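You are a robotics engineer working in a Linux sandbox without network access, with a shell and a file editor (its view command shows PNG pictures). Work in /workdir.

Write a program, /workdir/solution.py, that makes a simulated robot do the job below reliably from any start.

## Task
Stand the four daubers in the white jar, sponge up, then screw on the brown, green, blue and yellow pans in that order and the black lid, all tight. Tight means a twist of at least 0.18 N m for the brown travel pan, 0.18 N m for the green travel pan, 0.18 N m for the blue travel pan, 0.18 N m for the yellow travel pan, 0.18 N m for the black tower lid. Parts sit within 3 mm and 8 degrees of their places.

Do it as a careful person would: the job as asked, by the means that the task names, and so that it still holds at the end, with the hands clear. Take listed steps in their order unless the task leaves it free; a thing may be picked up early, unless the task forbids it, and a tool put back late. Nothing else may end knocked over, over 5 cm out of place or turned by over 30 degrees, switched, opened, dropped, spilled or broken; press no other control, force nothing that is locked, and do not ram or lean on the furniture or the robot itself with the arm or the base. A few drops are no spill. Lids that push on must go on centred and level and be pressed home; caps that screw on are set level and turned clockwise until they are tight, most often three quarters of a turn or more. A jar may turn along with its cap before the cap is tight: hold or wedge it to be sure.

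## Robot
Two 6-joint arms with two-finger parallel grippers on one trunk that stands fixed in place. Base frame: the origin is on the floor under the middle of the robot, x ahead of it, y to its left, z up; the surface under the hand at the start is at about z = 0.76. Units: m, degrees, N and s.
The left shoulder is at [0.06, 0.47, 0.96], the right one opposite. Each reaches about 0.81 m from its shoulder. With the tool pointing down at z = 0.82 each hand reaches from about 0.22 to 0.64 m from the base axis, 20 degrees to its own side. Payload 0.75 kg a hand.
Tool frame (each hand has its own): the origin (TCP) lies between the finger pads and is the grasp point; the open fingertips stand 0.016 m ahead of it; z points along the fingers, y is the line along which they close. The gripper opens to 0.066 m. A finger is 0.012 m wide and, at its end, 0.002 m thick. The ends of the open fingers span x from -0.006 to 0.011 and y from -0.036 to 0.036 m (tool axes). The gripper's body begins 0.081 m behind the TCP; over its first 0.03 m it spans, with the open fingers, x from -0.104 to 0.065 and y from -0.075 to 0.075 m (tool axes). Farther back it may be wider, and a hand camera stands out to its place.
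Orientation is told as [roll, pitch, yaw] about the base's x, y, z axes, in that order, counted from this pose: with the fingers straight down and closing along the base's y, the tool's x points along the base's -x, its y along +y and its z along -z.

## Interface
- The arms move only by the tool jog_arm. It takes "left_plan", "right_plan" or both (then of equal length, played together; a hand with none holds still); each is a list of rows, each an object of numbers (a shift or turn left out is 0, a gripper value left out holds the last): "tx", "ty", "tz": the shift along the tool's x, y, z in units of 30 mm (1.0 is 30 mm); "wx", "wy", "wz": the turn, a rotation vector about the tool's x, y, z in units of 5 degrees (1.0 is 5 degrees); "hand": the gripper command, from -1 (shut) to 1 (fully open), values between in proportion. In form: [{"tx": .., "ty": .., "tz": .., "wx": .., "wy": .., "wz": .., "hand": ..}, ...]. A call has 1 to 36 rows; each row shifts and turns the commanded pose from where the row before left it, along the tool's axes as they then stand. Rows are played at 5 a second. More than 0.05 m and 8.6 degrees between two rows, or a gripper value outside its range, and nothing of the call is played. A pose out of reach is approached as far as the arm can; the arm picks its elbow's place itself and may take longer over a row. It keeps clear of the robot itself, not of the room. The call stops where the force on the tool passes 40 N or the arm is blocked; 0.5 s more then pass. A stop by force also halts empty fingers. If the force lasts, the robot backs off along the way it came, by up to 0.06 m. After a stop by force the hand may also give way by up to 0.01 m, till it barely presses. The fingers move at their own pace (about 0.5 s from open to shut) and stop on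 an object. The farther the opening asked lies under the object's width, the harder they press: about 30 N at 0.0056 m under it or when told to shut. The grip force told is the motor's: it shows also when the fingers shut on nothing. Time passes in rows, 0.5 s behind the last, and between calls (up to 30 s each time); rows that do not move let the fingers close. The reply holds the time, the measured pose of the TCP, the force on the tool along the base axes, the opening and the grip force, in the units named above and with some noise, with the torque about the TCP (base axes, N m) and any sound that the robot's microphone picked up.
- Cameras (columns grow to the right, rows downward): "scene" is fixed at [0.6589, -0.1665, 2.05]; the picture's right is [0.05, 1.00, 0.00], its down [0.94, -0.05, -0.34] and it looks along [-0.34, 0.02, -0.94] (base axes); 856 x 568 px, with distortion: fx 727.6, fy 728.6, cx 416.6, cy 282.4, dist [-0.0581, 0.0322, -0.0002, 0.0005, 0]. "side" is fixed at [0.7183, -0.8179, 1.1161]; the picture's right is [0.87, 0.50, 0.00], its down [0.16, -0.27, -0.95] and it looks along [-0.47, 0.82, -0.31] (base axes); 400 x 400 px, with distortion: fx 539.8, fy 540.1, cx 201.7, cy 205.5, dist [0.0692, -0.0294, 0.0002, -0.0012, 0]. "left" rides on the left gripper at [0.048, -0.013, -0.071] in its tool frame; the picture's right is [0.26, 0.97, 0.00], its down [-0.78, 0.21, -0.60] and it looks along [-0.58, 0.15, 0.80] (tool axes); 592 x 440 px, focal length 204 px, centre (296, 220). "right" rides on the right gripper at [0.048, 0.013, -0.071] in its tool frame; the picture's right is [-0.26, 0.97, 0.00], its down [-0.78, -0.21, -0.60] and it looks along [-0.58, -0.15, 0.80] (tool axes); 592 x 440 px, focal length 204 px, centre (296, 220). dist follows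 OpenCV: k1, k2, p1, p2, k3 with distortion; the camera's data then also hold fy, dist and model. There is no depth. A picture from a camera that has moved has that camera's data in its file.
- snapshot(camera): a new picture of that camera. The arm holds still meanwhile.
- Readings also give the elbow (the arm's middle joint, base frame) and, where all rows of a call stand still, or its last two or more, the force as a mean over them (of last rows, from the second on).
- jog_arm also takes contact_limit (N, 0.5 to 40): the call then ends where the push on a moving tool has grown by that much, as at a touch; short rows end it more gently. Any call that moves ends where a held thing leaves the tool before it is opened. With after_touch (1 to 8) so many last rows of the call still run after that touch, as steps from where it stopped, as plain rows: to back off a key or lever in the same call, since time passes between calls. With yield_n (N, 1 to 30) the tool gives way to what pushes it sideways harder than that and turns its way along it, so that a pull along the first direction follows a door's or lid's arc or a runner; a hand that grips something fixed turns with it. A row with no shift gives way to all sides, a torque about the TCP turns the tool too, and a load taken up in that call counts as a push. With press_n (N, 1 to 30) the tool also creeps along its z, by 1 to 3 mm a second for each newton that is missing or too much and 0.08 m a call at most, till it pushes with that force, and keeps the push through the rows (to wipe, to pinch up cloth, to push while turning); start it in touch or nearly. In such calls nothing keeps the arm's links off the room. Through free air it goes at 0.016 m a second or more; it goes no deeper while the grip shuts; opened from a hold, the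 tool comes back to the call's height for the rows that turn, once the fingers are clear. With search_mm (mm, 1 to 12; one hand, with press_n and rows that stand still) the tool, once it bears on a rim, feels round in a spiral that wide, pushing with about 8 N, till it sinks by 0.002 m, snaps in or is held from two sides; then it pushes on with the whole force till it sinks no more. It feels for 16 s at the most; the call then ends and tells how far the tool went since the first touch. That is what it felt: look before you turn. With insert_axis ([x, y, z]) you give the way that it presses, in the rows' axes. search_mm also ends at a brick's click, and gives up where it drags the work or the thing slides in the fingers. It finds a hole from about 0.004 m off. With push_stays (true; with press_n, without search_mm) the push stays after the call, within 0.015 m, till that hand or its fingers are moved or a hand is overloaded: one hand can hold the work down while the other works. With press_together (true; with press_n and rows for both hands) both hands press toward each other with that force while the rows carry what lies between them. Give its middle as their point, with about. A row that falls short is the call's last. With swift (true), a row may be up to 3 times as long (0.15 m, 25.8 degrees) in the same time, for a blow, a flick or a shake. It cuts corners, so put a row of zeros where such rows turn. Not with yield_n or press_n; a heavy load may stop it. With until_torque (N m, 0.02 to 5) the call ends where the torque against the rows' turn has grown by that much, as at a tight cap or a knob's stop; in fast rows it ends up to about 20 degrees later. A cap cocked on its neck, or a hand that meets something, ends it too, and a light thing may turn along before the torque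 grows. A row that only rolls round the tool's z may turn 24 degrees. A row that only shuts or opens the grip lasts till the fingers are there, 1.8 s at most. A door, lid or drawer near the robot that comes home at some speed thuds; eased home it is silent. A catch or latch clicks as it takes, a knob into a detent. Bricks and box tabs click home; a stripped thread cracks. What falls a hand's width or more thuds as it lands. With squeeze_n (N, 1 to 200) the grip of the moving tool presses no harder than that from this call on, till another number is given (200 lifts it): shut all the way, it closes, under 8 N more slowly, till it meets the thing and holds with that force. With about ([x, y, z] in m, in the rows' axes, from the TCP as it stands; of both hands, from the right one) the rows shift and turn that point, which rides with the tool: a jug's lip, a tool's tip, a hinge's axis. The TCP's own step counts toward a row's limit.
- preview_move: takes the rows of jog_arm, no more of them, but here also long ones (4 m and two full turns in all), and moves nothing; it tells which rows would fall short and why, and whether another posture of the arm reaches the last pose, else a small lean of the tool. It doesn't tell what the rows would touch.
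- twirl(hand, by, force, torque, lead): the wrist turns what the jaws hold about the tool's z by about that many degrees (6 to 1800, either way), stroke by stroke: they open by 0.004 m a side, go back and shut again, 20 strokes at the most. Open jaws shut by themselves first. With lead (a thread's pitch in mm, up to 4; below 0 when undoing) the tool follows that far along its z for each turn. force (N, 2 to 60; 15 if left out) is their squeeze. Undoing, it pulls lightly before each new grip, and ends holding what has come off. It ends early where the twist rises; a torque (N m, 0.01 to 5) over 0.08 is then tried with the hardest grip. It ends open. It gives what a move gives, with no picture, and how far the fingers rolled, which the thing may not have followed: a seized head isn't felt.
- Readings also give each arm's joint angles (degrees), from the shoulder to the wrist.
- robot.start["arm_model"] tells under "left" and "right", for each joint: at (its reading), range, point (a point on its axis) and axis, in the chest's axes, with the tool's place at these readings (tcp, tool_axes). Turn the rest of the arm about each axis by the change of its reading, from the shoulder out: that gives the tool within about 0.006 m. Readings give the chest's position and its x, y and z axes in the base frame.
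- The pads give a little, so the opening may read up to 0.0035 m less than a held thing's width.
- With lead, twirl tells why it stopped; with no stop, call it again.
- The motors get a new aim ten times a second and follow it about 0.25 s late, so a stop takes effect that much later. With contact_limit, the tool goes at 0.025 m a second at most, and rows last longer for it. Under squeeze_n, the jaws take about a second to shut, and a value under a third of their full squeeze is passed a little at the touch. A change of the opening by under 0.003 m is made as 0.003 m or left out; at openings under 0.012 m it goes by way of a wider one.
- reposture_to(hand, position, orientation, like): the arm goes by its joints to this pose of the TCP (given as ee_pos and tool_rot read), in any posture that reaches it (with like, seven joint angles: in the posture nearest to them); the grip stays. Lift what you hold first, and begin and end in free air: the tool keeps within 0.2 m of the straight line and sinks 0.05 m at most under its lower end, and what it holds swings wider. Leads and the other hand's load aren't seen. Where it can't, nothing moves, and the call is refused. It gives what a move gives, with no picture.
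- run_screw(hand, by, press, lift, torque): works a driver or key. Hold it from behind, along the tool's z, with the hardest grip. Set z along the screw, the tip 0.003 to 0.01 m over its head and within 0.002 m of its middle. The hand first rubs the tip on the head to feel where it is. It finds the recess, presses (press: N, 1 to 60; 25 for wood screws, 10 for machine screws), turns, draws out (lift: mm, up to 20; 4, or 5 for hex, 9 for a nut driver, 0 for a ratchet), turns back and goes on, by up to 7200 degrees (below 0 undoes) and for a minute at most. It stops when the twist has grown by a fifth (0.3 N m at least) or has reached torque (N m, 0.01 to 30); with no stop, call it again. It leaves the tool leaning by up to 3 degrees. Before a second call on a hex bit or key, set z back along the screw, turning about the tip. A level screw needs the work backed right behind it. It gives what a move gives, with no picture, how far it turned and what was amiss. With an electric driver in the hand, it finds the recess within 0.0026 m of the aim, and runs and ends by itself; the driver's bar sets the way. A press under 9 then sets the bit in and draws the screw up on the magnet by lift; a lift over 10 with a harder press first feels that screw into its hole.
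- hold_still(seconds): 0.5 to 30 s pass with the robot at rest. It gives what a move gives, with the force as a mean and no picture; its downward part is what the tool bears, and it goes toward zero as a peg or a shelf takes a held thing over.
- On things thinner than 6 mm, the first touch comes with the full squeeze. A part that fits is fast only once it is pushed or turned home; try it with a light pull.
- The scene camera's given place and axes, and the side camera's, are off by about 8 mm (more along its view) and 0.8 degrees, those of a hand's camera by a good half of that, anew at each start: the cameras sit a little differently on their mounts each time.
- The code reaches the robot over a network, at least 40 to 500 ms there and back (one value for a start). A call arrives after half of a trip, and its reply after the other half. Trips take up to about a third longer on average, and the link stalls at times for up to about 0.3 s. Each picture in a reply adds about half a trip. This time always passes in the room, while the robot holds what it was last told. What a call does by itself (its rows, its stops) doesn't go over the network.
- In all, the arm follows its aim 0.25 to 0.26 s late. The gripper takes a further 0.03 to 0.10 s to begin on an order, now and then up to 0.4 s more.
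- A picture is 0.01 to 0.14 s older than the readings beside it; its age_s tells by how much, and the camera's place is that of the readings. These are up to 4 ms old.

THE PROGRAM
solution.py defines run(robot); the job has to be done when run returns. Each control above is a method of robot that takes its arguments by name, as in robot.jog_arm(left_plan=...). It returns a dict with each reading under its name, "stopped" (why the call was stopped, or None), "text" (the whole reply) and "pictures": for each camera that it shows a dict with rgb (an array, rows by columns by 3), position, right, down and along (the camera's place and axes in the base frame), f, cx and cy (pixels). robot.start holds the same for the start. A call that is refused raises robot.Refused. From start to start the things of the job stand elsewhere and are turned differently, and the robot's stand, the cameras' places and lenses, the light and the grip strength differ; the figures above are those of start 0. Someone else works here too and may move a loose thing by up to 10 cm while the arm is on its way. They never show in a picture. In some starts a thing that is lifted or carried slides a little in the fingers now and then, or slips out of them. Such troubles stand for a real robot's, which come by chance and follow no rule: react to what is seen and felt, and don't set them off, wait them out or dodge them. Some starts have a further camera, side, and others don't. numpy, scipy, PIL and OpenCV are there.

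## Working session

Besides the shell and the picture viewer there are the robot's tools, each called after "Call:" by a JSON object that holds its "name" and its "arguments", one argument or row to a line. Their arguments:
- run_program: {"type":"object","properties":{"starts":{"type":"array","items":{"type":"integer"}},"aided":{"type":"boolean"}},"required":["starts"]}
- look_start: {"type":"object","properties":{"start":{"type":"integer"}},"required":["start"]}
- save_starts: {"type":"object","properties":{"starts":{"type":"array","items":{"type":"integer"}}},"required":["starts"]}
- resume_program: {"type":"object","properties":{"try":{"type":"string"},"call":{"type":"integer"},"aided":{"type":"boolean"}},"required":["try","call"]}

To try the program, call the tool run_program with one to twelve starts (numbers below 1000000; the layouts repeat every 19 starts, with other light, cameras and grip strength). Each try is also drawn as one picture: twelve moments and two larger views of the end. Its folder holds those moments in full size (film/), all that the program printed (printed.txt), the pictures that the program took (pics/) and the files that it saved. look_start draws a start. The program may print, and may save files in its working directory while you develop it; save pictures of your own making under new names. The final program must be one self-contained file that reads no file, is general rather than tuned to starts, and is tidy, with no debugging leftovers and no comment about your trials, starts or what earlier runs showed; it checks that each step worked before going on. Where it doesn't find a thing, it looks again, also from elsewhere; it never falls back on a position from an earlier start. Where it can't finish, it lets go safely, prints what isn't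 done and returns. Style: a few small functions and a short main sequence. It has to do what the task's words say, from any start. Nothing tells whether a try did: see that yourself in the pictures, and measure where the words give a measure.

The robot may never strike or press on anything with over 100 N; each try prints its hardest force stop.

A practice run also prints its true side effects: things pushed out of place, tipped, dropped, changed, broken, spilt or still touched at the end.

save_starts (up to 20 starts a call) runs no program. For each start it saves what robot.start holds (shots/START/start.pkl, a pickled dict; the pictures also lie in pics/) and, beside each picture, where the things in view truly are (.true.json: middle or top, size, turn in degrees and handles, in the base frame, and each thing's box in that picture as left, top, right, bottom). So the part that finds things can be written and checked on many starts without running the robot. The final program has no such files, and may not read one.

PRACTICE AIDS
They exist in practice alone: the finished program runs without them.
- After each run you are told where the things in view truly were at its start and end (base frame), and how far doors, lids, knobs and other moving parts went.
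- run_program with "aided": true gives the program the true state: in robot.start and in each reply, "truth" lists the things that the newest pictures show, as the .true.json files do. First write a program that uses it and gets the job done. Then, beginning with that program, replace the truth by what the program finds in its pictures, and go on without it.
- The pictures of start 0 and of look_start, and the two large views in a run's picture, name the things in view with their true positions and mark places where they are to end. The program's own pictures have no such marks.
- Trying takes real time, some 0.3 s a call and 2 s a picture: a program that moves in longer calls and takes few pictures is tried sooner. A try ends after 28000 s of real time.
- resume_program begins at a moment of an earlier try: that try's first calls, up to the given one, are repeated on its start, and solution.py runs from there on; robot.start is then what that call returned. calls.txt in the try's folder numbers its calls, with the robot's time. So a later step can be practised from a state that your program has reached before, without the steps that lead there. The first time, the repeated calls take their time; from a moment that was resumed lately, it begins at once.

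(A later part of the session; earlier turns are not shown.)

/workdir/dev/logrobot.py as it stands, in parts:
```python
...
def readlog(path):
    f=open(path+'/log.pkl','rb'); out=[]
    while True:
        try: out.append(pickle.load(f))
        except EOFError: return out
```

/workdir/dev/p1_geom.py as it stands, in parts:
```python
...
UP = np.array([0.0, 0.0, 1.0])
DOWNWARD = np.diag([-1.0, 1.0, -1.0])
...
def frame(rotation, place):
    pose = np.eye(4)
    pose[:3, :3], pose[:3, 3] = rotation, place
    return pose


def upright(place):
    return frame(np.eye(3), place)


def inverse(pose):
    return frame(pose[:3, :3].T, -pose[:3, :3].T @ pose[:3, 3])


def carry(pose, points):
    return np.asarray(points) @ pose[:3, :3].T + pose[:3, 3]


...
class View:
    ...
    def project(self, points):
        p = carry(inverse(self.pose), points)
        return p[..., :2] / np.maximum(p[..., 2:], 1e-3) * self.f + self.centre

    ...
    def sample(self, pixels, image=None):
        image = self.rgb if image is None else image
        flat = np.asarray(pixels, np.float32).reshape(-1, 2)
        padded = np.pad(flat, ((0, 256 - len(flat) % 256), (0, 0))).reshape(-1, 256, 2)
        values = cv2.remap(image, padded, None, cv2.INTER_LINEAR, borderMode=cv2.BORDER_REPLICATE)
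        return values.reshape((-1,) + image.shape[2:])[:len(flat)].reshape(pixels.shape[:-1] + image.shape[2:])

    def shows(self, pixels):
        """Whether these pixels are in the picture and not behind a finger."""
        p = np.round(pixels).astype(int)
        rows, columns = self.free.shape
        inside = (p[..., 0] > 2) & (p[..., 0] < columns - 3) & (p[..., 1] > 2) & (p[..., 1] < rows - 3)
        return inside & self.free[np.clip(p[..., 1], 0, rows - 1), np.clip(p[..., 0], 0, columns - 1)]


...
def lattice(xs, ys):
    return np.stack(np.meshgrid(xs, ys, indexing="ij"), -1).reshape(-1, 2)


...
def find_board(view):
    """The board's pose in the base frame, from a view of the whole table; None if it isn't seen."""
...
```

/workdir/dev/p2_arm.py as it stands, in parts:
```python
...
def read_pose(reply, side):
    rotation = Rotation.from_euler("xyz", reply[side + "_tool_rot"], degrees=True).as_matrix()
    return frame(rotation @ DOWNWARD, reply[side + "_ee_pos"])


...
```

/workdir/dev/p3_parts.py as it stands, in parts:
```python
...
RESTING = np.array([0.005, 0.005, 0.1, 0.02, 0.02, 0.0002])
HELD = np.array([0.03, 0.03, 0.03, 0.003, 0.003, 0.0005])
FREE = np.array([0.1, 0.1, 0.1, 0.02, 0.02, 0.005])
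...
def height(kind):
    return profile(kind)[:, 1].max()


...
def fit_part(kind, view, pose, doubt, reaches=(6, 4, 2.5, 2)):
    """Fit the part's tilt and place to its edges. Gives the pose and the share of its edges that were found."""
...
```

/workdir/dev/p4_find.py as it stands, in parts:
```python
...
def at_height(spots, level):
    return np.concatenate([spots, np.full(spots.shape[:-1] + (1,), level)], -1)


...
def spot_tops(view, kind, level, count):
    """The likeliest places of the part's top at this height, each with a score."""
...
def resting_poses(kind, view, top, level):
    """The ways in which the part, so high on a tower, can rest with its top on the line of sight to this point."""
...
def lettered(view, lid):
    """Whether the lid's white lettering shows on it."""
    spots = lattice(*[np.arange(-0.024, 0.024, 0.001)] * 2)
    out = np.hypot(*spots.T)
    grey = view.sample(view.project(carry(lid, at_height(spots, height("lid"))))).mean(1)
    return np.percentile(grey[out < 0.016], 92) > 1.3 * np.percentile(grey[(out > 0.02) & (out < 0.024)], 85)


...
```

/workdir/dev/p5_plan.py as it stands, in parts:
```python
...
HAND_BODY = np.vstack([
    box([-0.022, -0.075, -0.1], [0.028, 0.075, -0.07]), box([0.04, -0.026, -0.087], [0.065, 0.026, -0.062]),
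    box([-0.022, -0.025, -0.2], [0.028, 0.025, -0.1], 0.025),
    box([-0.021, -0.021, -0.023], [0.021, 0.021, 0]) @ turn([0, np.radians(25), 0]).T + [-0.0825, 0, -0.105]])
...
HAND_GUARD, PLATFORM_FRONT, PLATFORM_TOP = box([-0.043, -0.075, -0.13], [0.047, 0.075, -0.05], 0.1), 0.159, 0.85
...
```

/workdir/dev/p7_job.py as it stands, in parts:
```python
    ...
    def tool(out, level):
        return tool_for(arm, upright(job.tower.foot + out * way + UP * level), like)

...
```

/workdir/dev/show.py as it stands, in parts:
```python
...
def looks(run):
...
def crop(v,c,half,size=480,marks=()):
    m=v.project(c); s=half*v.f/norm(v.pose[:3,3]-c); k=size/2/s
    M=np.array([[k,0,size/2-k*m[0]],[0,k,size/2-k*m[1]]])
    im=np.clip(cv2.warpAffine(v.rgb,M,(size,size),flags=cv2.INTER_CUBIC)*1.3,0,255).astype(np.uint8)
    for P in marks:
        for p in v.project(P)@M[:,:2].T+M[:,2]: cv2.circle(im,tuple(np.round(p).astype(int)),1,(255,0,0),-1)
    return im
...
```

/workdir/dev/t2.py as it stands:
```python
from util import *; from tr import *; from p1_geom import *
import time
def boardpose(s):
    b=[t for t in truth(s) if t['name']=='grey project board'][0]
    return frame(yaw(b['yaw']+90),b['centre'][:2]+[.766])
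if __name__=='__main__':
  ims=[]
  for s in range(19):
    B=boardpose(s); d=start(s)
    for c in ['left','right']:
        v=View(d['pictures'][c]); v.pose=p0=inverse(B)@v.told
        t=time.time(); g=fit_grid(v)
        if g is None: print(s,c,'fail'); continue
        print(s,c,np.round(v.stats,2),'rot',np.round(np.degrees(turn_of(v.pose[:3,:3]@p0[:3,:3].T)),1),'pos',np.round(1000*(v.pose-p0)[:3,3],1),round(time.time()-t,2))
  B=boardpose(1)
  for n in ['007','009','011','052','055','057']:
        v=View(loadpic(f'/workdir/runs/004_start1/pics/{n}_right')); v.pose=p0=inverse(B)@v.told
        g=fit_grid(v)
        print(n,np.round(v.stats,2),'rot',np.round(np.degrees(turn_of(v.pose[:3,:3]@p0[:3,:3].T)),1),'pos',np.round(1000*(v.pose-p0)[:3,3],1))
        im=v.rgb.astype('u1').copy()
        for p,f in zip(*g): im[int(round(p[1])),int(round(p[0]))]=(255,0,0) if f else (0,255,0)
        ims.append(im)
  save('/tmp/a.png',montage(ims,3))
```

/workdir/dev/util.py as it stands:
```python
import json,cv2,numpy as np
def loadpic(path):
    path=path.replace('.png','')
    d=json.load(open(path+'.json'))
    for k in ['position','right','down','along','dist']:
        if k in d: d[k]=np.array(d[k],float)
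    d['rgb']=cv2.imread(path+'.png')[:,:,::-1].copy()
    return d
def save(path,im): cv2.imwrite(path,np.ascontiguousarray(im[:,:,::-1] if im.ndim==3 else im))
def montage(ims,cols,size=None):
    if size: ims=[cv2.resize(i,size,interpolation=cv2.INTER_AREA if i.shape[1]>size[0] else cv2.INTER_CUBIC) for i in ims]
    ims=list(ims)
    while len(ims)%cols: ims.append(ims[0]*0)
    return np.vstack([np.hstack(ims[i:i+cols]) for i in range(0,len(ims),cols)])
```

View /tmp/a.png

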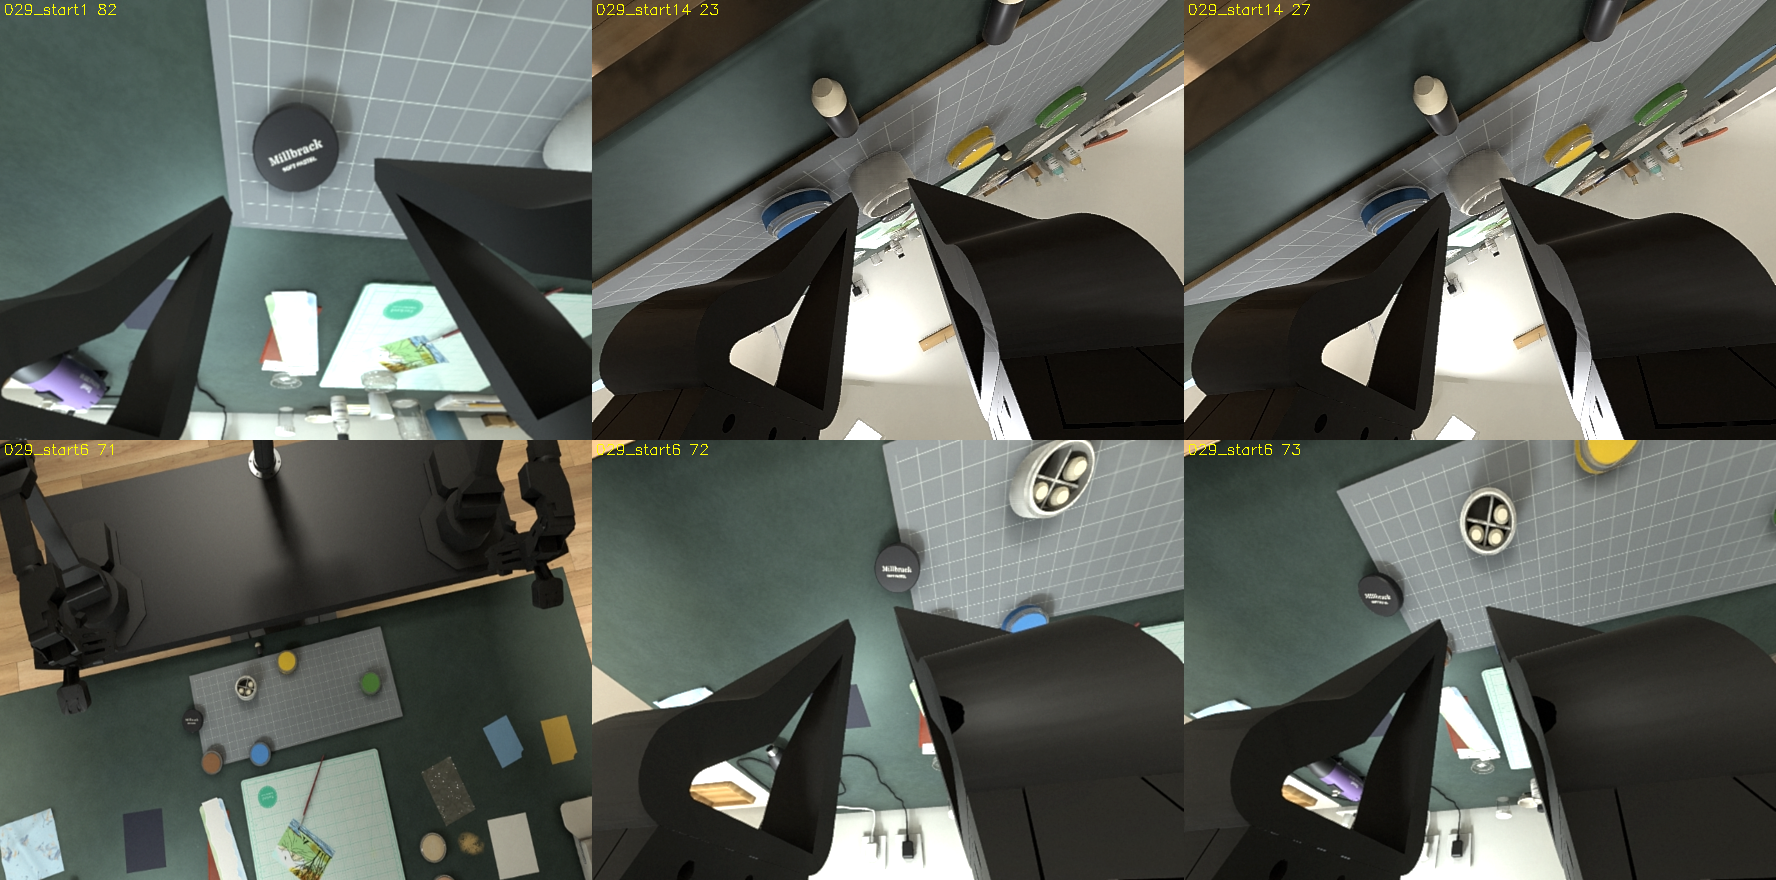

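```bash
cd /workdir/dev; cat > t39.py <<'EOF'
from show import *
def dbg(kind,view,level=0.):
    for score, top in spot_tops(view, kind, height(kind) + level, 8):
        fits = [fit_part(kind, view, pose, RESTING, (5, 3, 2)) for pose in resting_poses(kind, view, top, level)]
        print('  ',kind,'%.2f'%score,top*1e3,[(sh(p),'%.2f'%q) for p,q in fits],kind=='lid' and lettered(view,fits[0][0]))
def col(view,P):
    pixels = view.project(at_height(lattice(np.arange(-0.1, 0.1, 0.007), np.arange(-0.25, 0.25, 0.007)), 0))
    board = view.sample(pixels[view.shows(pixels)] if view.shows(pixels).sum() > 20 else pixels)
    grey = np.median(board[board.mean(1) >= np.percentile(board.mean(1), 35)], 0)
    c=view.sample(view.project(np.array(P))); r=np.log((c+8)/(grey+8))
    print('  grey',grey,c,np.round(np.stack([r.mean(1),r[:,0]-r[:,1],r[:,2]-r[:,1]],1)*100))
if __name__=='__main__':
    V=looks('029_start1'); dbg('lid',V[82]); col(V[82],[[.038+d,-.211,.0137] for d in (-.02,.02)])
    V=looks('029_start14'); dbg('dauber',V[23]); dbg('dauber',V[27])
    V=looks('029_start6'); v=V[71]; find_board(v); dbg('dauber',v); col(v,[[-.133,-.06,.001]])
    save('/tmp/a.png',montage([crop(v,np.array([-.13,-.07,0]),.06)],1))
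EOF
python t39.py
```

```text
   lid 0.69 [  34.5 -209.    13.7] [('[  36.8 -210.1    0. ] tilt [-0. -0.]', '0.31')] True
  grey [126.7 137.4 139.2] [[46.8 50.  52. ]
 [59.8 63.8 65.8]] [[-90.   2.   2.]
 [-69.   2.   2.]]
   dauber 0.47 [-162.  -32.   28.] [('[-150.4  -31.2   -6. ] tilt [0. 0.]', '0.22'), ('[-108.8  -33.8    1.3] tilt [-57.1   4.9]', '0.32')] False
   dauber 0.43 [ 79.5 143.5  28. ] [('[ 99.7 156.8  -0.1] tilt [-0. -0.]', '0.71'), ('[200.9 190.5   7.2] tilt [-41.6  39.4]', '0.49')] False
   dauber 0.18 [208.5 185.5  28. ] [('[322.3 240.1  -6. ] tilt [0. 0.]', '0.50'), ('[422.1 324.9   1.2] tilt [ 34.  -46.1]', '0.50')] False
   dauber 0.52 [-163.5  -32.    28. ] [('[-151.4  -31.1   -6. ] tilt [ 0. -0.]', '0.23'), ('[-115.5  -32.9    1.2] tilt [-57.3   2.2]', '0.79')] False
   dauber 0.44 [ 79.5 143.5  28. ] [('[ 98.4 155.7  -0.1] tilt [-0. -0.]', '0.67'), ('[199.7 190.1   7.2] tilt [-41.8  39.2]', '0.51')] False
   dauber 0.19 [208.5 175.   28. ] [('[288.4 215.   -6. ] tilt [-0. -0.]', '0.40'), ('[443.3 260.4   1.2] tilt [-16.4  54.9]', '0.50')] False
   dauber 0.69 [ -33. -116.   28.] [('[ -34.9 -116.6   -0. ] tilt [0. 0.]', '0.33'), ('[ -57.4 -124.1    7.2] tilt [54. 19.]', '0.41')] False
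   dauber 0.68 [ -49.5 -105.5   28. ] [('[ -50.3 -106.9   -0. ] tilt [0. 0.]', '0.07'), ('[ -63.  -127.5    7.3] tilt [27.1 50.5]', '0.57')] False
   dauber 0.65 [ -40.5 -132.5   28. ] [('[ -41.6 -133.2   -0. ] tilt [0. 0.]', '0.00'), ('[ -66.9 -129.8    7.3] tilt [57.2 -3.1]', '0.54')] False
   dauber 0.21 [-135.   -69.5   28. ] [('[-135.9  -68.5   -6. ] tilt [0. 0.]', '0.64'), ('[-117.1  -68.     1.3] tilt [-57.3  -1.4]', '0.66')] False
  grey [89.9 93.3 89.8] [[11.1 12.2  9.1]] [[-166.   -3.  -14.]]
```

View /tmp/a.png

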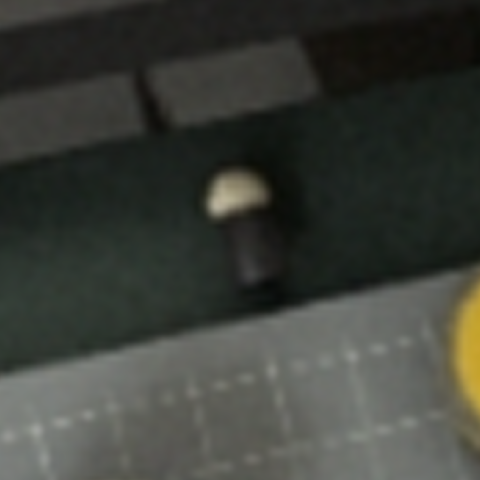

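```bash
cd /workdir/dev; cat > t40.py <<'EOF'
import sys; from logrobot import readlog
import numpy as np
L=[x for x in readlog('/workdir/runs/'+sys.argv[1]) if x[0]!='note']
for i in range(int(sys.argv[2]),int(sys.argv[3])+1):
    n,kw,r=L[i]
    if n=='snapshot': print(i,n,kw); continue
    s='left' if 'left_plan' in kw else 'right'; rows=kw[s+'_plan']
    tot=[sum(x.get(k,0) for x in rows) for k in ('tx','ty','tz','wx','wy','wz')]
    print(i,s,len(rows),np.round(np.array(tot)*[30,30,30,5,5,5],1),{k:v for k,v in kw.items() if 'plan' not in k},r[s+'_ee_pos'],r[s+'_tool_rot'],'F',r[s+'_contact_force'],r[s+'_gripper_width'],r[s+'_joint angles'],r['stopped'],[l for l in r['text'].split('\n') if not l.startswith(('left','right','chest','t:'))])
EOF
python t40.py 029_start14 137 143; echo; python t40.py 029_start9 376 388;  sed -n 80,140p ../runs/029_start9/printed.txt
```

```text
137 right 27 [ 84.6 399.2  72.3 -25.7 -42.5  28.4] {} [0.2692, -0.0793, 0.8294] [20.9, -46.7, -5.3] F [0.1, -0.8, -0.6] 0.0264 [78.6, 24.1, 0.0, 123.1, -91.1, 39.6, 153.7] None []
138 snapshot {'camera': 'right'}
139 right 6 [16.6  1.8 14.   1.5 -1.1  3.9] {} [0.2695, -0.0767, 0.8244] [22.3, -46.5, -7.5] F [0.6, -3.5, 2.1] 0.0264 [78.7, 25.4, 0.0, 122.4, -91.6, 40.2, 156.0] None []
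140 right 6 [ 6.6  0.   4.8  0.6 -0.4  1.2] {} [0.2696, -0.0762, 0.8241] [22.3, -46.5, -7.6] F [1.0, -4.4, 2.3] 0.0264 [78.8, 25.5, 0.0, 122.3, -91.6, 40.2, 156.1] None []
141 right 6 [ 5.2 -0.2  3.7  0.5 -0.3  0.9] {} [0.2698, -0.0762, 0.8241] [22.4, -46.5, -7.6] F [-1.3, -3.1, 3.1] 0.0264 [78.8, 25.5, 0.0, 122.3, -91.6, 40.2, 156.1] None []
142 right 3 [0 0 0 0 0 0] {'squeeze_n': 200} [0.2698, -0.076, 0.8242] [22.4, -46.5, -7.6] F [0.3, -3.4, 2.1] 0.0264 [78.8, 25.5, 0.0, 122.2, -91.6, 40.2, 156.1] None []
143 right 8 [-30.5   7.9 -24.5  -0.6   0.1  -1.4] {} [0.2682, -0.0734, 0.8632] [21.7, -47.1, -5.3] F [0.1, 1.2, -0.8] 0.0264 [78.9, 19.2, 0.0, 122.2, -85.2, 39.9, 145.5] None []

376 right 7 [  0.8   1.1 -20.    0.    0.   -0. ] {} [0.3756, -0.0586, 0.8275] [1.6, 1.3, -66.8] F [0.2, -0.4, -1.9] 0.0524 [52.4, 39.9, 0.0, 74.6, 0.4, 63.4, 119.0] None []
377 right 7 [  3.7   4.5 -11.   -1.2   0.7  -0.4] {} [0.3777, -0.0522, 0.8391] [2.8, 2.1, -66.2] F [2.0, 2.4, -1.0] 0.0524 [52.5, 39.3, 0.0, 73.5, 0.6, 63.7, 118.5] None []
378 right 7 [  0.7  -0.7 -59.4   3.3   1.3 -11.4] {} [0.3759, -0.057, 0.8978] [0.2, 3.1, -54.9] F [1.1, 2.4, -1.2] 0.0524 [51.4, 36.1, 0.0, 67.5, 3.1, 75.4, 105.5] None []
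379 snapshot {'camera': 'right'}
380 left 8 [-3.4 -2.3 80.3 -0.6 -0.3  0.3] {} [0.3808, 0.0016, 0.8708] [11.6, -86.1, -101.8] F [-0.9, 1.8, -0.4] 0.0257 [39.9, 44.3, 0.0, 101.9, 122.7, 65.7, -152.8] None []
381 snapshot {'camera': 'left'}
382 left 10 [ 1.3  0.  50.3  0.3 -0.2  0.1] {} [0.3958, -0.0365, 0.8604] [9.1, -85.7, -97.9] F [-0.7, 8.3, -1.8] 0.0259 [42.8, 49.3, 0.0, 92.4, 124.7, 60.8, -150.0] None []
383 left 7 [-3.3 -6.3  4.9  0.8 -0.3  0.1] {} [0.3954, -0.0372, 0.8601] [9.4, -85.5, -98.1] F [1.3, 8.5, -2.7] 0.0259 [43.0, 49.2, 0.0, 92.4, 124.9, 60.5, -150.1] None []
384 left 7 [-3.5 -6.1  4.6  0.8 -0.4  0.1] {} [0.3949, -0.0382, 0.86] [8.5, -85.5, -97.2] F [1.9, 10.5, -3.8] 0.0262 [43.1, 49.2, 0.0, 92.4, 125.0, 60.3, -150.0] None []
385 left 3 [0 0 0 0 0 0] {} [0.3796, -0.0489, 0.8634] [9.9, -86.1, -100.4] F [0.7, 3.1, -2.2] 0.0659 [44.8, 49.2, 0.0, 92.1, 125.1, 60.8, -149.9] None []
386 left 9 [   0.9    7.7 -126.6   -1.4    0.5   -0.2] {} [0.3777, 0.0664, 0.8791] [17.9, -86.6, -108.8] F [0.3, -0.2, -0.1] 0.0659 [32.5, 39.4, 0.0, 112.0, 116.9, 72.5, -155.8] None []
387 right 7 [10.8 17.5 50.6  0.  -0.4  0. ] {} [0.3821, -0.0361, 0.8507] [0.3, 2.6, -54.8] F [-3.0, -4.4, -0.9] 0.0524 [52.5, 43.4, 0.0, 63.4, 2.5, 72.1, 106.5] None []
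388 snapshot {'camera': 'right'}
   move 1.2 [-0.2 -0.3 -1.7] [ 0.4  0.9 -2. ] [ 0.1  0.4 -2.3] [-0.4 -0.1 -2.1] [-1.4 -1.2 -2.1] [-0.1  0.2  0. ] 0.1
   grip 0.0521 32.8 [ 0.9 -0.   1.4]
   look 44 [ 1.7  1.5 -1.5]
   load 44 [ 3.   0.  23.8] tilt [-0.7 -0.3] was [ 3.9  0.  22.9] tilt [-0.3 -0.1] q 0.99
   seen jar [-74.1 -59.9   0. ] tilt [0.1 0. ] moved [ 0.6 -0.1  0. ]
   load 45 [ 2.9  0.1 23.7] tilt [-0.3 -0.4] was [ 3.   0.  23.8] tilt [-0.7 -0.3] q 0.99
   lowered [0.4 0.1 3.8]
   pressed [1.9 1.7 3.9] [-72.2 -58.2  33.1] tilt [-0.4 -0.5] None
   load 46 [ 2.9 -0.  23.9] tilt [-0.5 -0.2] was [ 2.9  0.1 23.7] tilt [-0.3 -0.4] q 1.00
   seen jar [-71.9 -58.4  -0. ] tilt [0.1 0. ] moved [ 2.1  1.5 -0. ]
   load 47 [ 2.8  0.2 23.7] tilt [-0.1 -0.6] was [ 2.9 -0.  23.9] tilt [-0.5 -0.2] q 0.99
   move 0.9 [-0.6 -0.9 -1.7] [-0.4 -0.2 -2.1] [ 0.4 -1.2 -1.7] [-2.6 -0.   0.6] [ 1.4 -0.3  0.9] [-0.8  0.4  1. ] 0.4
   lowered [1.5 1.  4.1]
   pressed [3.3 3.3 3.7] [-68.6 -55.2  32.9] tilt [-0.6 -0.8] None
   load 48 [ 2.9 -0.  23.8] tilt [-0.5 -0.2] was [ 2.8  0.2 23.7] tilt [-0.1 -0.6] q 1.00
   seen jar [-70.3 -56.9  -0. ] tilt [ 0.1 -0. ] moved [1.7 1.5 0. ]
   look 49 [-1.6 -0.6  0.3]
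   load 49 [ 2.8  0.1 23.6] tilt [-0.1 -0.5] was [ 2.9 -0.  23.8] tilt [-0.5 -0.2] q 1.00
   lowered [0.3 0.1 4. ]
   pressed [2.7 2.7 4.1] [-67.6 -54.2  33.2] tilt [-0.6 -0.7] None
   load 50 [ 2.9 -0.1 23.8] tilt [-0.2  0.1] was [ 2.8  0.1 23.6] tilt [-0.1 -0.5] q 0.99
   seen jar [-69.1 -55.5  -0. ] tilt [0.1 0.1] moved [ 1.2  1.5 -0. ]
   load 51 [ 2.7  0.1 23.6] tilt [ 0.3 -0.4] was [ 2.9 -0.1 23.8] tilt [-0.2  0.1] q 0.99
   lowered [1.4 1.4 3.9]
   pressed [2.9 3.  3.8] [-66.2 -52.4  33. ] tilt [-0.7 -0.7] None
Trouble: the brown does not go onto the neck
   at call 291 pic 51
   load 52 [ 2.8 -0.  23.7] tilt [ 0.5 -0.2] was [ 2.7  0.1 23.6] tilt [ 0.3 -0.4] q 1.00
survey jar[-69 -54] bro[ 30 -46] gre[ -29 -126] blu[  -1 -237] yel[ 52 219] lid[ -84 -242] {}
== step 4 0 0 call 306 pic 53
move brown right Grip(along=0.0095, opening=0.066, lean=24) 50 to [  30. -165.    0.]
   look 54 [-1.1 -1.  -1.7]
   seen brown [ 29.8 -45.7  -0. ] tilt [ 0.1 -0. ] moved [-0.2 -0.  -0. ]
   grip 0.0527 32.6 [1.3 0.1 0.9]
   load 55 [ 7.3  0.  22.4] tilt [-24.   -0.8] was [ 8.1  0.  21.6] tilt [-23.5  -0.1] q 0.98
   seen brown [  29.5 -165.1   -0. ] tilt [ 0.1 -0. ] moved [-0.5 -0.1 -0. ]
   grip 0.0524 33.5 [ 0.5 -0.2  0.7]
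   look 57 [ 2.9  1.1 -1.6]
   load 57 [ 2.6 -0.2 23.1] tilt [-0.4  0.4] was [ 3.5 -0.1 22.3] tilt [0.1 0.3] q 0.99
   seen jar [-68.  -53.8  -0. ] tilt [0.1 0. ] moved [ 0.7  0.2 -0. ]
   load 58 [ 2.2  0.1 23. ] tilt [ 0.5 -0.2] was [ 2.6 -0.2 23.1] tilt [-0.4  0.4] q 0.98
   lowered [0.9 0.8 3.8]
   pressed [1.8 2.4 3.9] [-66.2 -51.4  33.1] tilt [-0.3 -0.6] None
   load 59 [ 2.5 -0.2 23.3] tilt [-0.2  0.3] was [ 2.2  0.1 23. ] tilt [ 0.5 -0.2] q 0.99
   seen jar [-67.1 -53.7  -0. ] tilt [0.1 0. ] moved [0.9 0.1 0. ]
   load 60 [ 2.2  0.1 23. ] tilt [ 0.7 -0.2] was [ 2.5 -0.2 23.3] tilt [-0.2  0.3] q 1.00
   lowered [1.7 0.6 3.6]
   pressed [2.8 2.  3.7] [-64.4 -51.7  32.9] tilt [-0.6 -0.7] None
   load 61 [ 2.4 -0.2 23.2] tilt [0.4 0.3] was [ 2.2  0.1 23. ] tilt [ 0.7 -0.2] q 1.00
   seen jar [-65.7 -51.5  -0. ] tilt [0.  0.1] moved [ 1.4  2.2 -0. ]
   load 62 [ 2.1  0.1 22.9] tilt [ 1.2 -0.3] was [ 2.4 -0.2 23.2] tilt [0.4 0.3] q 1.00
   lowered [ 0.8 -0.1  2.3]
   pressed [2.6 3.4 1.7] [-63.  -48.1  30.9] tilt [-0.8 -0.9] None
   load 63 [ 2.  -0.1 23.2] tilt [ 1.8 -0.2] was [ 2.1  0.1 22.9] tilt [ 1.2 -0.3] q 0.99
   run down [3.9 3.8 0.4] [-61.8 -47.7  29.6] tilt [-3.1 -0.3]
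   look 64 [ 2.1 -0.2 -0.6]
   load 65 [ 2.1 -0.1 22.9] tilt [ 1.6 -0. ] was [ 2.  -0.1 23.2] tilt [ 1.8 -0.2] q 0.99
Trouble: the left arm is held up
   at call 386 pic 66
   load 67 [ 2.5 -0.1 21.3] tilt [8.  1.5] was [ 2.1 -0.1 22.9] tilt [ 1.6 -0. ] q 0.70
survey bro[-56 -31] gre[ -29 -126] blu[  -1 -237] yel[ 52 219] lid[ -84 -242] {}
```

```bash
cd /workdir/dev; cat > t41.py <<'EOF'
from show import *
L=[x for x in readlog('/workdir/runs/029_start14') if x[0]!='note']
r=L[141][2]; T=read_pose(r,'right')
np.set_printoptions(precision=3)
g=carry(T,HAND_GUARD); print(g[np.argsort(g[:,0])[:8]])
b=carry(T,HAND_BODY); d=np.maximum(b[:,0]-.159,b[:,2]-.85); i=np.argsort(d)[:4]; print(b[i],HAND_BODY[i])
print(L[140][2]['text'])
V=looks('029_start9')
for n in (44,45,47,49,51,57,58,60,62):
    v=V[n]; t={x['name']:x for x in v.truth}; 
    j=t['white dauber jar']; p=t['brown travel pan']
    print(n,j,p if n==44 else '') if n==44 else None
EOF
python t41.py; grep -h -A1 lowered ../runs/029_start{1,9}/printed.txt | grep -v '^--' | paste - - | cut -c1-110
```

```text
[[ 0.133 -0.038  0.892]
 [ 0.145 -0.109  0.873]
 [ 0.156 -0.181  0.853]
 [ 0.191 -0.015  0.842]
 [ 0.195 -0.046  0.958]
 [ 0.202 -0.086  0.822]
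 [ 0.206 -0.118  0.938]
 [ 0.213 -0.158  0.802]]
[[ 0.159 -0.071  0.839]
 [ 0.161 -0.081  0.836]
 [ 0.162 -0.09   0.834]
 [ 0.164 -0.1    0.831]] [[ 0.065  0.026 -0.087]
 [ 0.065  0.016 -0.087]
 [ 0.065  0.005 -0.087]
 [ 0.065 -0.005 -0.087]]
t: 279.6
left_ee_pos: [0.2232, 0.4239, 1.0253]
left_tool_rot: [-3.7, -0.8, -0.5]
left_contact_force: [0.1, 0.1, 0.7]
left_moment: [0.05, 0.02, 0.02]
left_gripper_width: 0.0658
left_gripper_force: 0.0
left_joint angles: [11.6, -37.6, 0.0, 129.4, 3.5, 86.8, 10.9]
left_elbow: [-0.0731, 0.4969, 1.2339]
right_ee_pos: [0.2696, -0.0762, 0.8241]
right_tool_rot: [22.3, -46.5, -7.6]
right_contact_force: [1.0, -4.4, 2.3]
right_moment: [-0.06, 0.08, 0.06]
right_gripper_width: 0.0264
right_gripper_force: 0.2
right_joint angles: [78.8, 25.5, 0.0, 122.3, -91.6, 40.2, 156.1]
right_elbow: [0.0959, -0.2909, 1.205]
right hand out of reach, approached as far as the arm can: row 1 (row 1: the arm would meet the robot's body; short by 0.003 m and 0.0 degrees)
right joints allow a turn about the tool's z of: [20.0, 0.0]
chest position: [-0.0001, -0.0001, 0.9599]
chest axes: [[1.0, 0.0, 0.0], [0.0, 1.0, 0.0], [0.0, 0.0, 1.0]]
44 {'name': 'white dauber jar', 'centre': [0.367, -0.065, 0.783], 'size': [0.055, 0.055, 0.034], 'yaw': -62.0, 'tilt': 0, 'foot_top_z': [0.766, 0.8]} {'name': 'brown travel pan', 'centre': [0.332, -0.088, 0.848], 'size': [0.055, 0.055, 0.019], 'yaw': -92.0, 'tilt': 2, 'foot_top_z': [0.837, 0.858]}
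   lowered [-0.4  0.1  2.8]	   pressed [2.7 3.2 1. ] [  9.5 -19.6  30.3] tilt [-0.8 -0.9] None
   lowered [ 0.1 -0.5  1.8]	   pressed [2.7 2.1 1.7] [ 10.2 -20.5  44.8] tilt [-0.5 -0.6] None
   lowered [0.4 0.9 2.2]	   pressed [2.9 3.4 1.4] [ 10.4 -19.   58.6] tilt [-0.9 -0.9] None
   lowered [-0.8  0.7  2.5]	   pressed [2.1 4.  1.4] [  9.9 -19.1  72.6] tilt [-0.7 -1. ] None
   lowered [0.4 0.1 3.8]	   pressed [1.9 1.7 3.9] [-72.2 -58.2  33.1] tilt [-0.4 -0.5] None
   lowered [1.5 1.  4.1]	   pressed [3.3 3.3 3.7] [-68.6 -55.2  32.9] tilt [-0.6 -0.8] None
   lowered [0.3 0.1 4. ]	   pressed [2.7 2.7 4.1] [-67.6 -54.2  33.2] tilt [-0.6 -0.7] None
   lowered [1.4 1.4 3.9]	   pressed [2.9 3.  3.8] [-66.2 -52.4  33. ] tilt [-0.7 -0.7] None
   lowered [0.9 0.8 3.8]	   pressed [1.8 2.4 3.9] [-66.2 -51.4  33.1] tilt [-0.3 -0.6] None
   lowered [1.7 0.6 3.6]	   pressed [2.8 2.  3.7] [-64.4 -51.7  32.9] tilt [-0.6 -0.7] None
   lowered [ 0.8 -0.1  2.3]	   pressed [2.6 3.4 1.7] [-63.  -48.1  30.9] tilt [-0.8 -0.9] None
   lowered [0.5 0.1 1.3]	   pressed [3.2 3.4 1.4] [-71.6 -69.2  44.6] tilt [-0.8 -0.8] None
   lowered [ 0.3 -2.   2.4]	   pressed [3.  2.1 2.2] [-71.9 -69.5  59.4] tilt [-0.6 -0.7] None
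   lowered [ 0.8 -0.6  1.3]	   pressed [3.3 1.8 1.2] [-72.  -70.   72.4] tilt [-0.7 -0.5] None
   lowered [-0.5 -0.9  2.5]	   pressed [3.3 2.7 1.9] [-74.  -69.4  87.1] tilt [-0.8 -0.9] None
```

```bash
cd /workdir/dev; cat > t41.py <<'EOF'
from show import *
import t2
V=looks('029_start9'); B=t2.boardpose(9)
for n in (44,45,46,47,48,49,50,51,57,58,59,60,61,62):
    v=V[n]; t={x['name']:x for x in v.truth}
    j=carry(inverse(B),t['white dauber jar']['centre']); p=carry(inverse(B),t['brown travel pan']['centre'])
    J,qj=fit_part('jar',v,upright([j[0],j[1],0]),RESTING)
    P,qp=fit_part('brown',v,frame(v.tool[:3,:3]@DOWNWARD,carry(v.tool,[.0025,0,.0235])),HELD)
    P2,qp2=fit_part('brown',v,P,FREE)
    pc=carry(P,UP*.0093); pc2=carry(P2,UP*.0093)
    print(n,'jar',(J[:3,3]-j)[:2]*1e3,'%.2f'%qj,'pan',(pc-p)*1e3,'%.2f'%qp,'free',(pc2-p)*1e3,'tilt',np.degrees(P[:2,2]),np.degrees(P2[:2,2]),t['brown travel pan']['tilt'],t['brown travel pan']['foot_top_z'],'true off',(p-j)[:2]*1e3)
ims=[crop(V[n],carry(V[n].tool,[0,0,.03]),.045) for n in (44,45,47,62)]
save('/tmp/a.png',montage(ims,4))
EOF
python t41.py
```

```text
44 jar [-0.1 -0.6] 0.76 pan [ 0.5 -0.3 -1.9] 0.99 free [ 0.5 -0.3 -2.1] tilt [-1.1  1.6] [-1.   1.8] 2 [0.837, 0.858] true off [-34.6 -23.6]
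45 jar [ 0.  -0.7] 0.37 pan [-0.1 -0.8 -1.1] 0.99 free [-0.1 -0.8 -1.2] tilt [-0.2  0.6] [-0.3  0.7] 0 [0.814, 0.834] true off [-1. -0.]
46 jar [ 0.  -0.2] 0.80 pan [ 0.9 -0.1 -1. ] 1.00 free [ 0.9 -0.1 -1.1] tilt [-0.4 -0.1] [-0.3  0. ] 0 [0.84, 0.859] true off [-38.6 -22.7]
47 jar [ 0.2 -0.3] 0.37 pan [-0.4 -0.4 -1.4] 0.97 free [-0.4 -0.4 -1.4] tilt [-0.   0.4] [-0.1  0.6] 0 [0.812, 0.832] true off [-1. -1.]
48 jar [ 0.7 -0.7] 0.79 pan [ 0.4 -0.2 -1.2] 1.00 free [ 0.4 -0.3 -1.3] tilt [ 0.  -0.2] [ 0.1 -0.1] 0 [0.841, 0.861] true off [-39.6 -22.7]
49 jar [ 0.8 -0.7] 0.38 pan [ 0.1 -0.5 -1.4] 1.00 free [ 0.2 -0.6 -1.4] tilt [-0.1  0.4] [-0.2  0.6] 0 [0.813, 0.832] true off [-1. -0.]
50 jar [-0.1 -0.2] 0.77 pan [ 0.1 -0.4 -1.7] 0.99 free [ 0.1 -0.4 -1.8] tilt [ 0.  -0.3] [ 0.1 -0.3] 0 [0.84, 0.859] true off [-37.6 -22.7]
51 jar [-0.  -0.2] 0.36 pan [-0.1 -0.6 -0.7] 0.99 free [-0.1 -0.6 -0.7] tilt [-0.1  0.6] [-0.1  0.7] 0 [0.815, 0.834] true off [-1. -1.]
57 jar [ 0.1 -0.6] 0.78 pan [-0.1 -0.6 -1.3] 1.00 free [-0.1 -0.6 -1.3] tilt [0.7 1.1] [0.8 1. ] 2 [0.838, 0.859] true off [-36.6 -23.6]
58 jar [ 0.2 -0.6] 0.37 pan [-0.2 -1.  -1.4] 0.98 free [-0.1 -1.  -1.2] tilt [0.  1.2] [-0.   1.3] 1 [0.813, 0.833] true off [-1. -0.]
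59 jar [-0.  -0.5] 0.78 pan [ 0.3 -0.9 -2. ] 1.00 free [ 0.3 -0.9 -1.9] tilt [ 0.5 -0.2] [ 0.5 -0.3] 1 [0.841, 0.861] true off [-37.6 -21.7]
60 jar [ 0.  -0.6] 0.37 pan [-0.1 -0.5 -1.3] 1.00 free [-0.1 -0.5 -1.1] tilt [0.  1.1] [-0.   1.2] 1 [0.812, 0.832] true off [-1. -0.]
61 jar [ 0.4 -0.3] 0.80 pan [-0.  -0.6 -1.6] 0.99 free [ 0.  -0.5 -1.6] tilt [ 0.8 -0.2] [ 0.8 -0.3] 1 [0.841, 0.861] true off [-37.6 -23.7]
62 jar [ 0.3 -0.3] 0.34 pan [-0.3 -0.2 -1.1] 1.00 free [-0.3 -0.2 -0.9] tilt [-0.1  0.7] [-0.1  0.9] 0 [0.813, 0.832] true off [-0.  1.]
```

View /tmp/a.png

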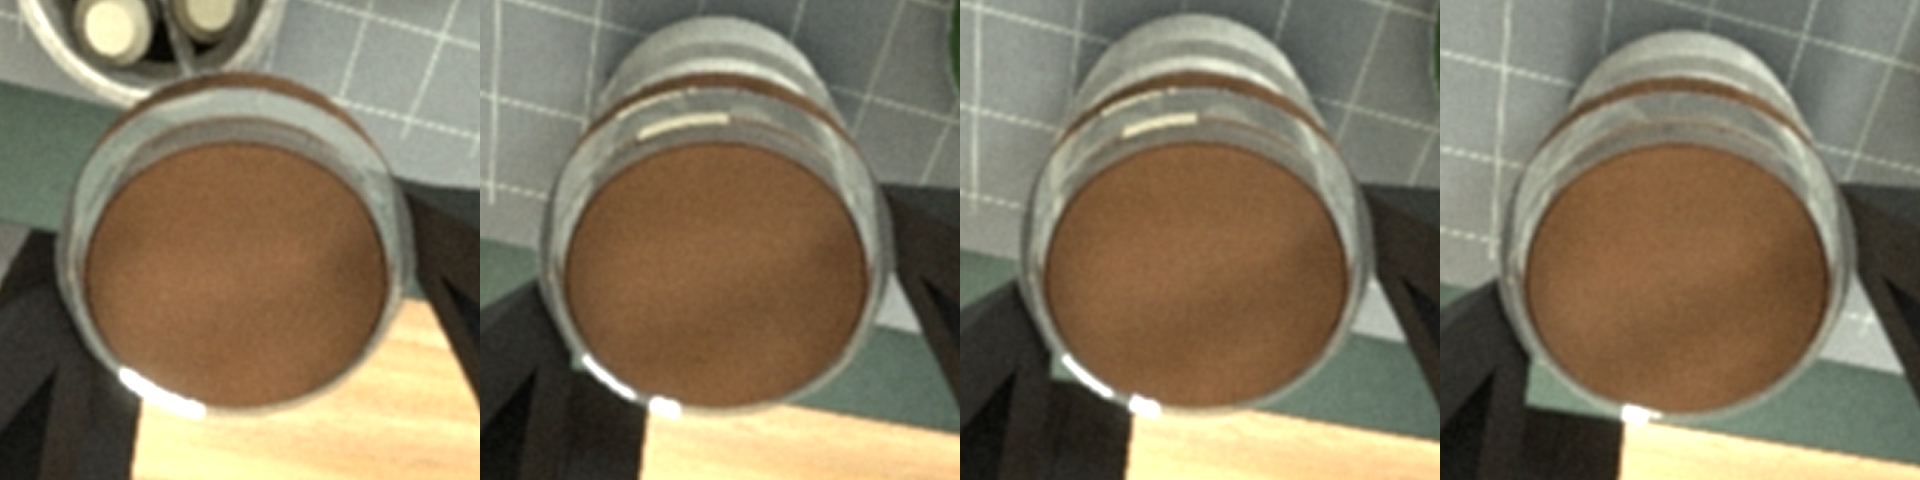

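```bash
cd /workdir/dev; cat > t41.py <<'EOF'
from show import *
V=looks('029_start9')
for n in (42,44,46,48,50,53,57,59,61,63):
    v=V[n]; print(n,[(x['foot_top_z'],x['tilt']) for x in v.truth if x['name']=='dauber'],[(x['yaw'],x['foot_top_z']) for x in v.truth if 'jar' in x['name'] or 'brown' in x['name']])
EOF
python t41.py; python t40.py 029_start9 244 262 | cut -c1-230; grep -h -A1 lowered ../runs/02[0-8]_start*/printed.txt | grep -v '^--' | paste - - | cut -c1-110
```

```text
42 [([0.77, 0.798], 0), ([0.77, 0.798], 0), ([0.77, 0.798], 0), ([0.77, 0.798], 0)] [(-62.0, [0.766, 0.8]), (138.0, [0.766, 0.785])]
44 [([0.77, 0.798], 0), ([0.77, 0.798], 0), ([0.77, 0.798], 0), ([0.77, 0.798], 0)] [(-62.0, [0.766, 0.8]), (-92.0, [0.837, 0.858])]
46 [([0.77, 0.798], 0), ([0.77, 0.798], 0), ([0.77, 0.798], 0), ([0.77, 0.798], 0)] [(-61.0, [0.766, 0.8]), (-93.0, [0.84, 0.859])]
48 [([0.77, 0.798], 0), ([0.77, 0.798], 0), ([0.77, 0.798], 0), ([0.77, 0.798], 0)] [(-61.0, [0.766, 0.8]), (-93.0, [0.841, 0.861])]
50 [([0.77, 0.798], 0), ([0.77, 0.798], 0), ([0.77, 0.798], 0), ([0.77, 0.798], 0)] [(-60.0, [0.766, 0.8]), (-93.0, [0.84, 0.859])]
53 [([0.77, 0.798], 0), ([0.77, 0.798], 0), ([0.77, 0.798], 0), ([0.77, 0.798], 0)] [(-60.0, [0.766, 0.8]), (-93.0, [0.766, 0.785])]
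57 [([0.77, 0.798], 0), ([0.77, 0.798], 0), ([0.77, 0.798], 0), ([0.77, 0.798], 0)] [(-60.0, [0.766, 0.8]), (160.0, [0.838, 0.859])]
59 [([0.77, 0.798], 0), ([0.77, 0.798], 0), ([0.77, 0.798], 0), ([0.77, 0.798], 0)] [(-60.0, [0.766, 0.8]), (160.0, [0.841, 0.861])]
61 [([0.77, 0.798], 0), ([0.77, 0.798], 0), ([0.77, 0.798], 0), ([0.77, 0.798], 0)] [(-59.0, [0.766, 0.8]), (160.0, [0.841, 0.861])]
63 [([0.771, 0.8], 2), ([0.771, 0.8], 2), ([0.77, 0.799], 2), ([0.77, 0.799], 2)] [(-162.0, [0.766, 0.802]), (-109.0, [0.795, 0.817])]
244 right 6 [ 0.1  0.1  7.3  0.  -0.2  0.4] {} [0.3625, -0.0653, 0.8226] [-1.3, 0.5, -156.4] F [-3.7, -3.7, -0.4] 0.0521 [52.9, 38.6, 0.0, 78.2, 1.0, 62.1, -151.3] None []
245 right 6 [ 0.3 -0.3  0.7  0.1 -0.   0.1] {} [0.3637, -0.0632, 0.8227] [-1.7, 0.7, -156.6] F [0.9, 0.8, 0.3] 0.0521 [52.8, 38.8, 0.0, 77.8, 1.3, 62.0, -151.2] None []
246 right 6 [-0.6  0.4  0.6 -0.1 -0.1 -0. ] {} [0.3633, -0.0643, 0.8227] [-1.5, 0.5, -156.6] F [-3.0, -3.4, 0.6] 0.0521 [52.8, 38.7, 0.0, 77.9, 1.2, 62.2, -151.2] None []
247 right 8 [0 0 0 0 0 0] {'press_n': 4, 'push_stays': True} [0.3647, -0.0628, 0.8227] [-1.7, 1.0, -156.6] F [-2.6, -3.9, 6.1] 0.0521 [52.8, 38.8, 0.0, 77.9, 1.1, 61.6, -151.2] None []
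248 right 7 [  0.4  -0.7 -20.    0.   -0.   -0. ] {} [0.3623, -0.0648, 0.8312] [-1.5, 0.2, -156.6] F [2.1, 2.8, -0.6] 0.0521 [52.8, 38.0, 0.0, 77.5, 1.3, 63.6, -151.2] None []
249 right 6 [  2.9  -1.2 -11.5   0.2   0.8  -0. ] {} [0.3656, -0.0627, 0.8429] [-1.5, 0.9, -156.5] F [1.3, 1.3, -1.6] 0.0521 [52.8, 37.2, 0.0, 76.4, 0.9, 64.8, -151.2] None []
250 right 7 [-44.5   3.2 -20.   -0.5  -0.2   0.1] {} [0.3267, -0.0848, 0.8621] [-1.1, 1.1, -156.7] F [1.4, 1.9, -1.1] 0.0521 [55.1, 28.3, 0.0, 88.2, 0.4, 61.9, -148.4] None []
251 snapshot {'camera': 'right'}
252 right 8 [43.6 -4.5 27.   0.2 -0.3 -0. ] {} [0.363, -0.0619, 0.8381] [-1.1, 0.7, -156.6] F [-2.0, -3.6, -0.6] 0.0521 [53.1, 37.7, 0.0, 76.5, 0.6, 64.6, -150.6] None []
253 right 6 [ 0.5  1.8  2.2  0.  -0.   0. ] {} [0.3641, -0.0644, 0.8347] [-1.3, 0.4, -156.4] F [-2.0, -1.3, 0.0] 0.0521 [52.8, 37.8, 0.0, 77.0, 1.0, 64.2, -151.2] None []
254 snapshot {'camera': 'right'}
255 right 6 [1.4 0.2 7.5 0.5 0.1 0. ] {} [0.366, -0.0635, 0.826] [-1.6, 0.4, -156.8] F [1.1, 1.3, -0.4] 0.0521 [52.6, 38.8, 0.0, 77.0, 1.3, 63.0, -151.3] None []
256 right 6 [-0.3 -0.3 -0.7  0.   0.1 -0.1] {} [0.3655, -0.0631, 0.8256] [-1.9, 0.5, -156.8] F [0.7, 1.4, -1.4] 0.0521 [52.6, 38.7, 0.0, 77.3, 1.5, 62.6, -151.3] None []
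257 right 6 [-0.2 -0.1 -0.8 -0.1  0.  -0.1] {} [0.3652, -0.0642, 0.826] [-1.6, 0.4, -156.7] F [-1.6, -1.7, -0.7] 0.0521 [52.6, 38.7, 0.0, 77.2, 1.3, 63.0, -151.4] None []
258 right 6 [-0.  -0.4 -0.7  0.   0.1 -0. ] {} [0.3672, -0.062, 0.8283] [-1.9, 0.9, -156.7] F [2.9, 4.6, -1.1] 0.0521 [52.6, 38.7, 0.0, 76.8, 1.3, 62.8, -151.3] None []
259 right 4 [-0.9 -0.1 -0.4  0.1 -0.5  0.2] {} [0.3641, -0.0639, 0.8286] [-1.7, -0.1, -156.8] F [-2.0, -2.5, -1.8] 0.0521 [52.6, 38.6, 0.0, 76.8, 1.7, 63.8, -151.4] None []
260 right 4 [ 0.5  0.  -0.2 -0.   0.2 -0.1] {} [0.3656, -0.0624, 0.8287] [-1.9, 0.4, -156.8] F [0.3, -1.0, -1.0] 0.0521 [52.6, 38.6, 0.0, 76.8, 1.6, 63.3, -151.4] None []
261 right 6 [-0.5  0.4  7.9 -0.1  0.3 -0.2] {} [0.3654, -0.0632, 0.8231] [-1.9, 0.6, -156.6] F [-2.3, -0.6, 0.0] 0.0521 [52.6, 38.9, 0.0, 77.5, 1.5, 62.1, -151.6] None []
262 right 6 [-0.2 -0.   0.9 -0.1  0.   0. ] {} [0.3661, -0.0626, 0.8228] [-2.0, 1.0, -156.6] F [1.0, 0.6, 0.9] 0.0521 [52.6, 38.9, 0.0, 77.6, 1.4, 61.7, -151.6] None []
   lowered [-0.5 -0.8  2. ]	   pressed [3.1 3.5 1.7] [-7.7 61.6 30.7] tilt [-0.9 -0.9] None
   lowered [-0.2 -1.1  2.6]	   pressed [2.1 2.3 2.6] [-8.2 60.5 44.9] tilt [-0.6 -0.9] None
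   lowered [0.7 1.1 3.1]	   pressed [3.5 4.3 3. ] [-6.1 63.8 58.8] tilt [-1.  -1.3] None
```

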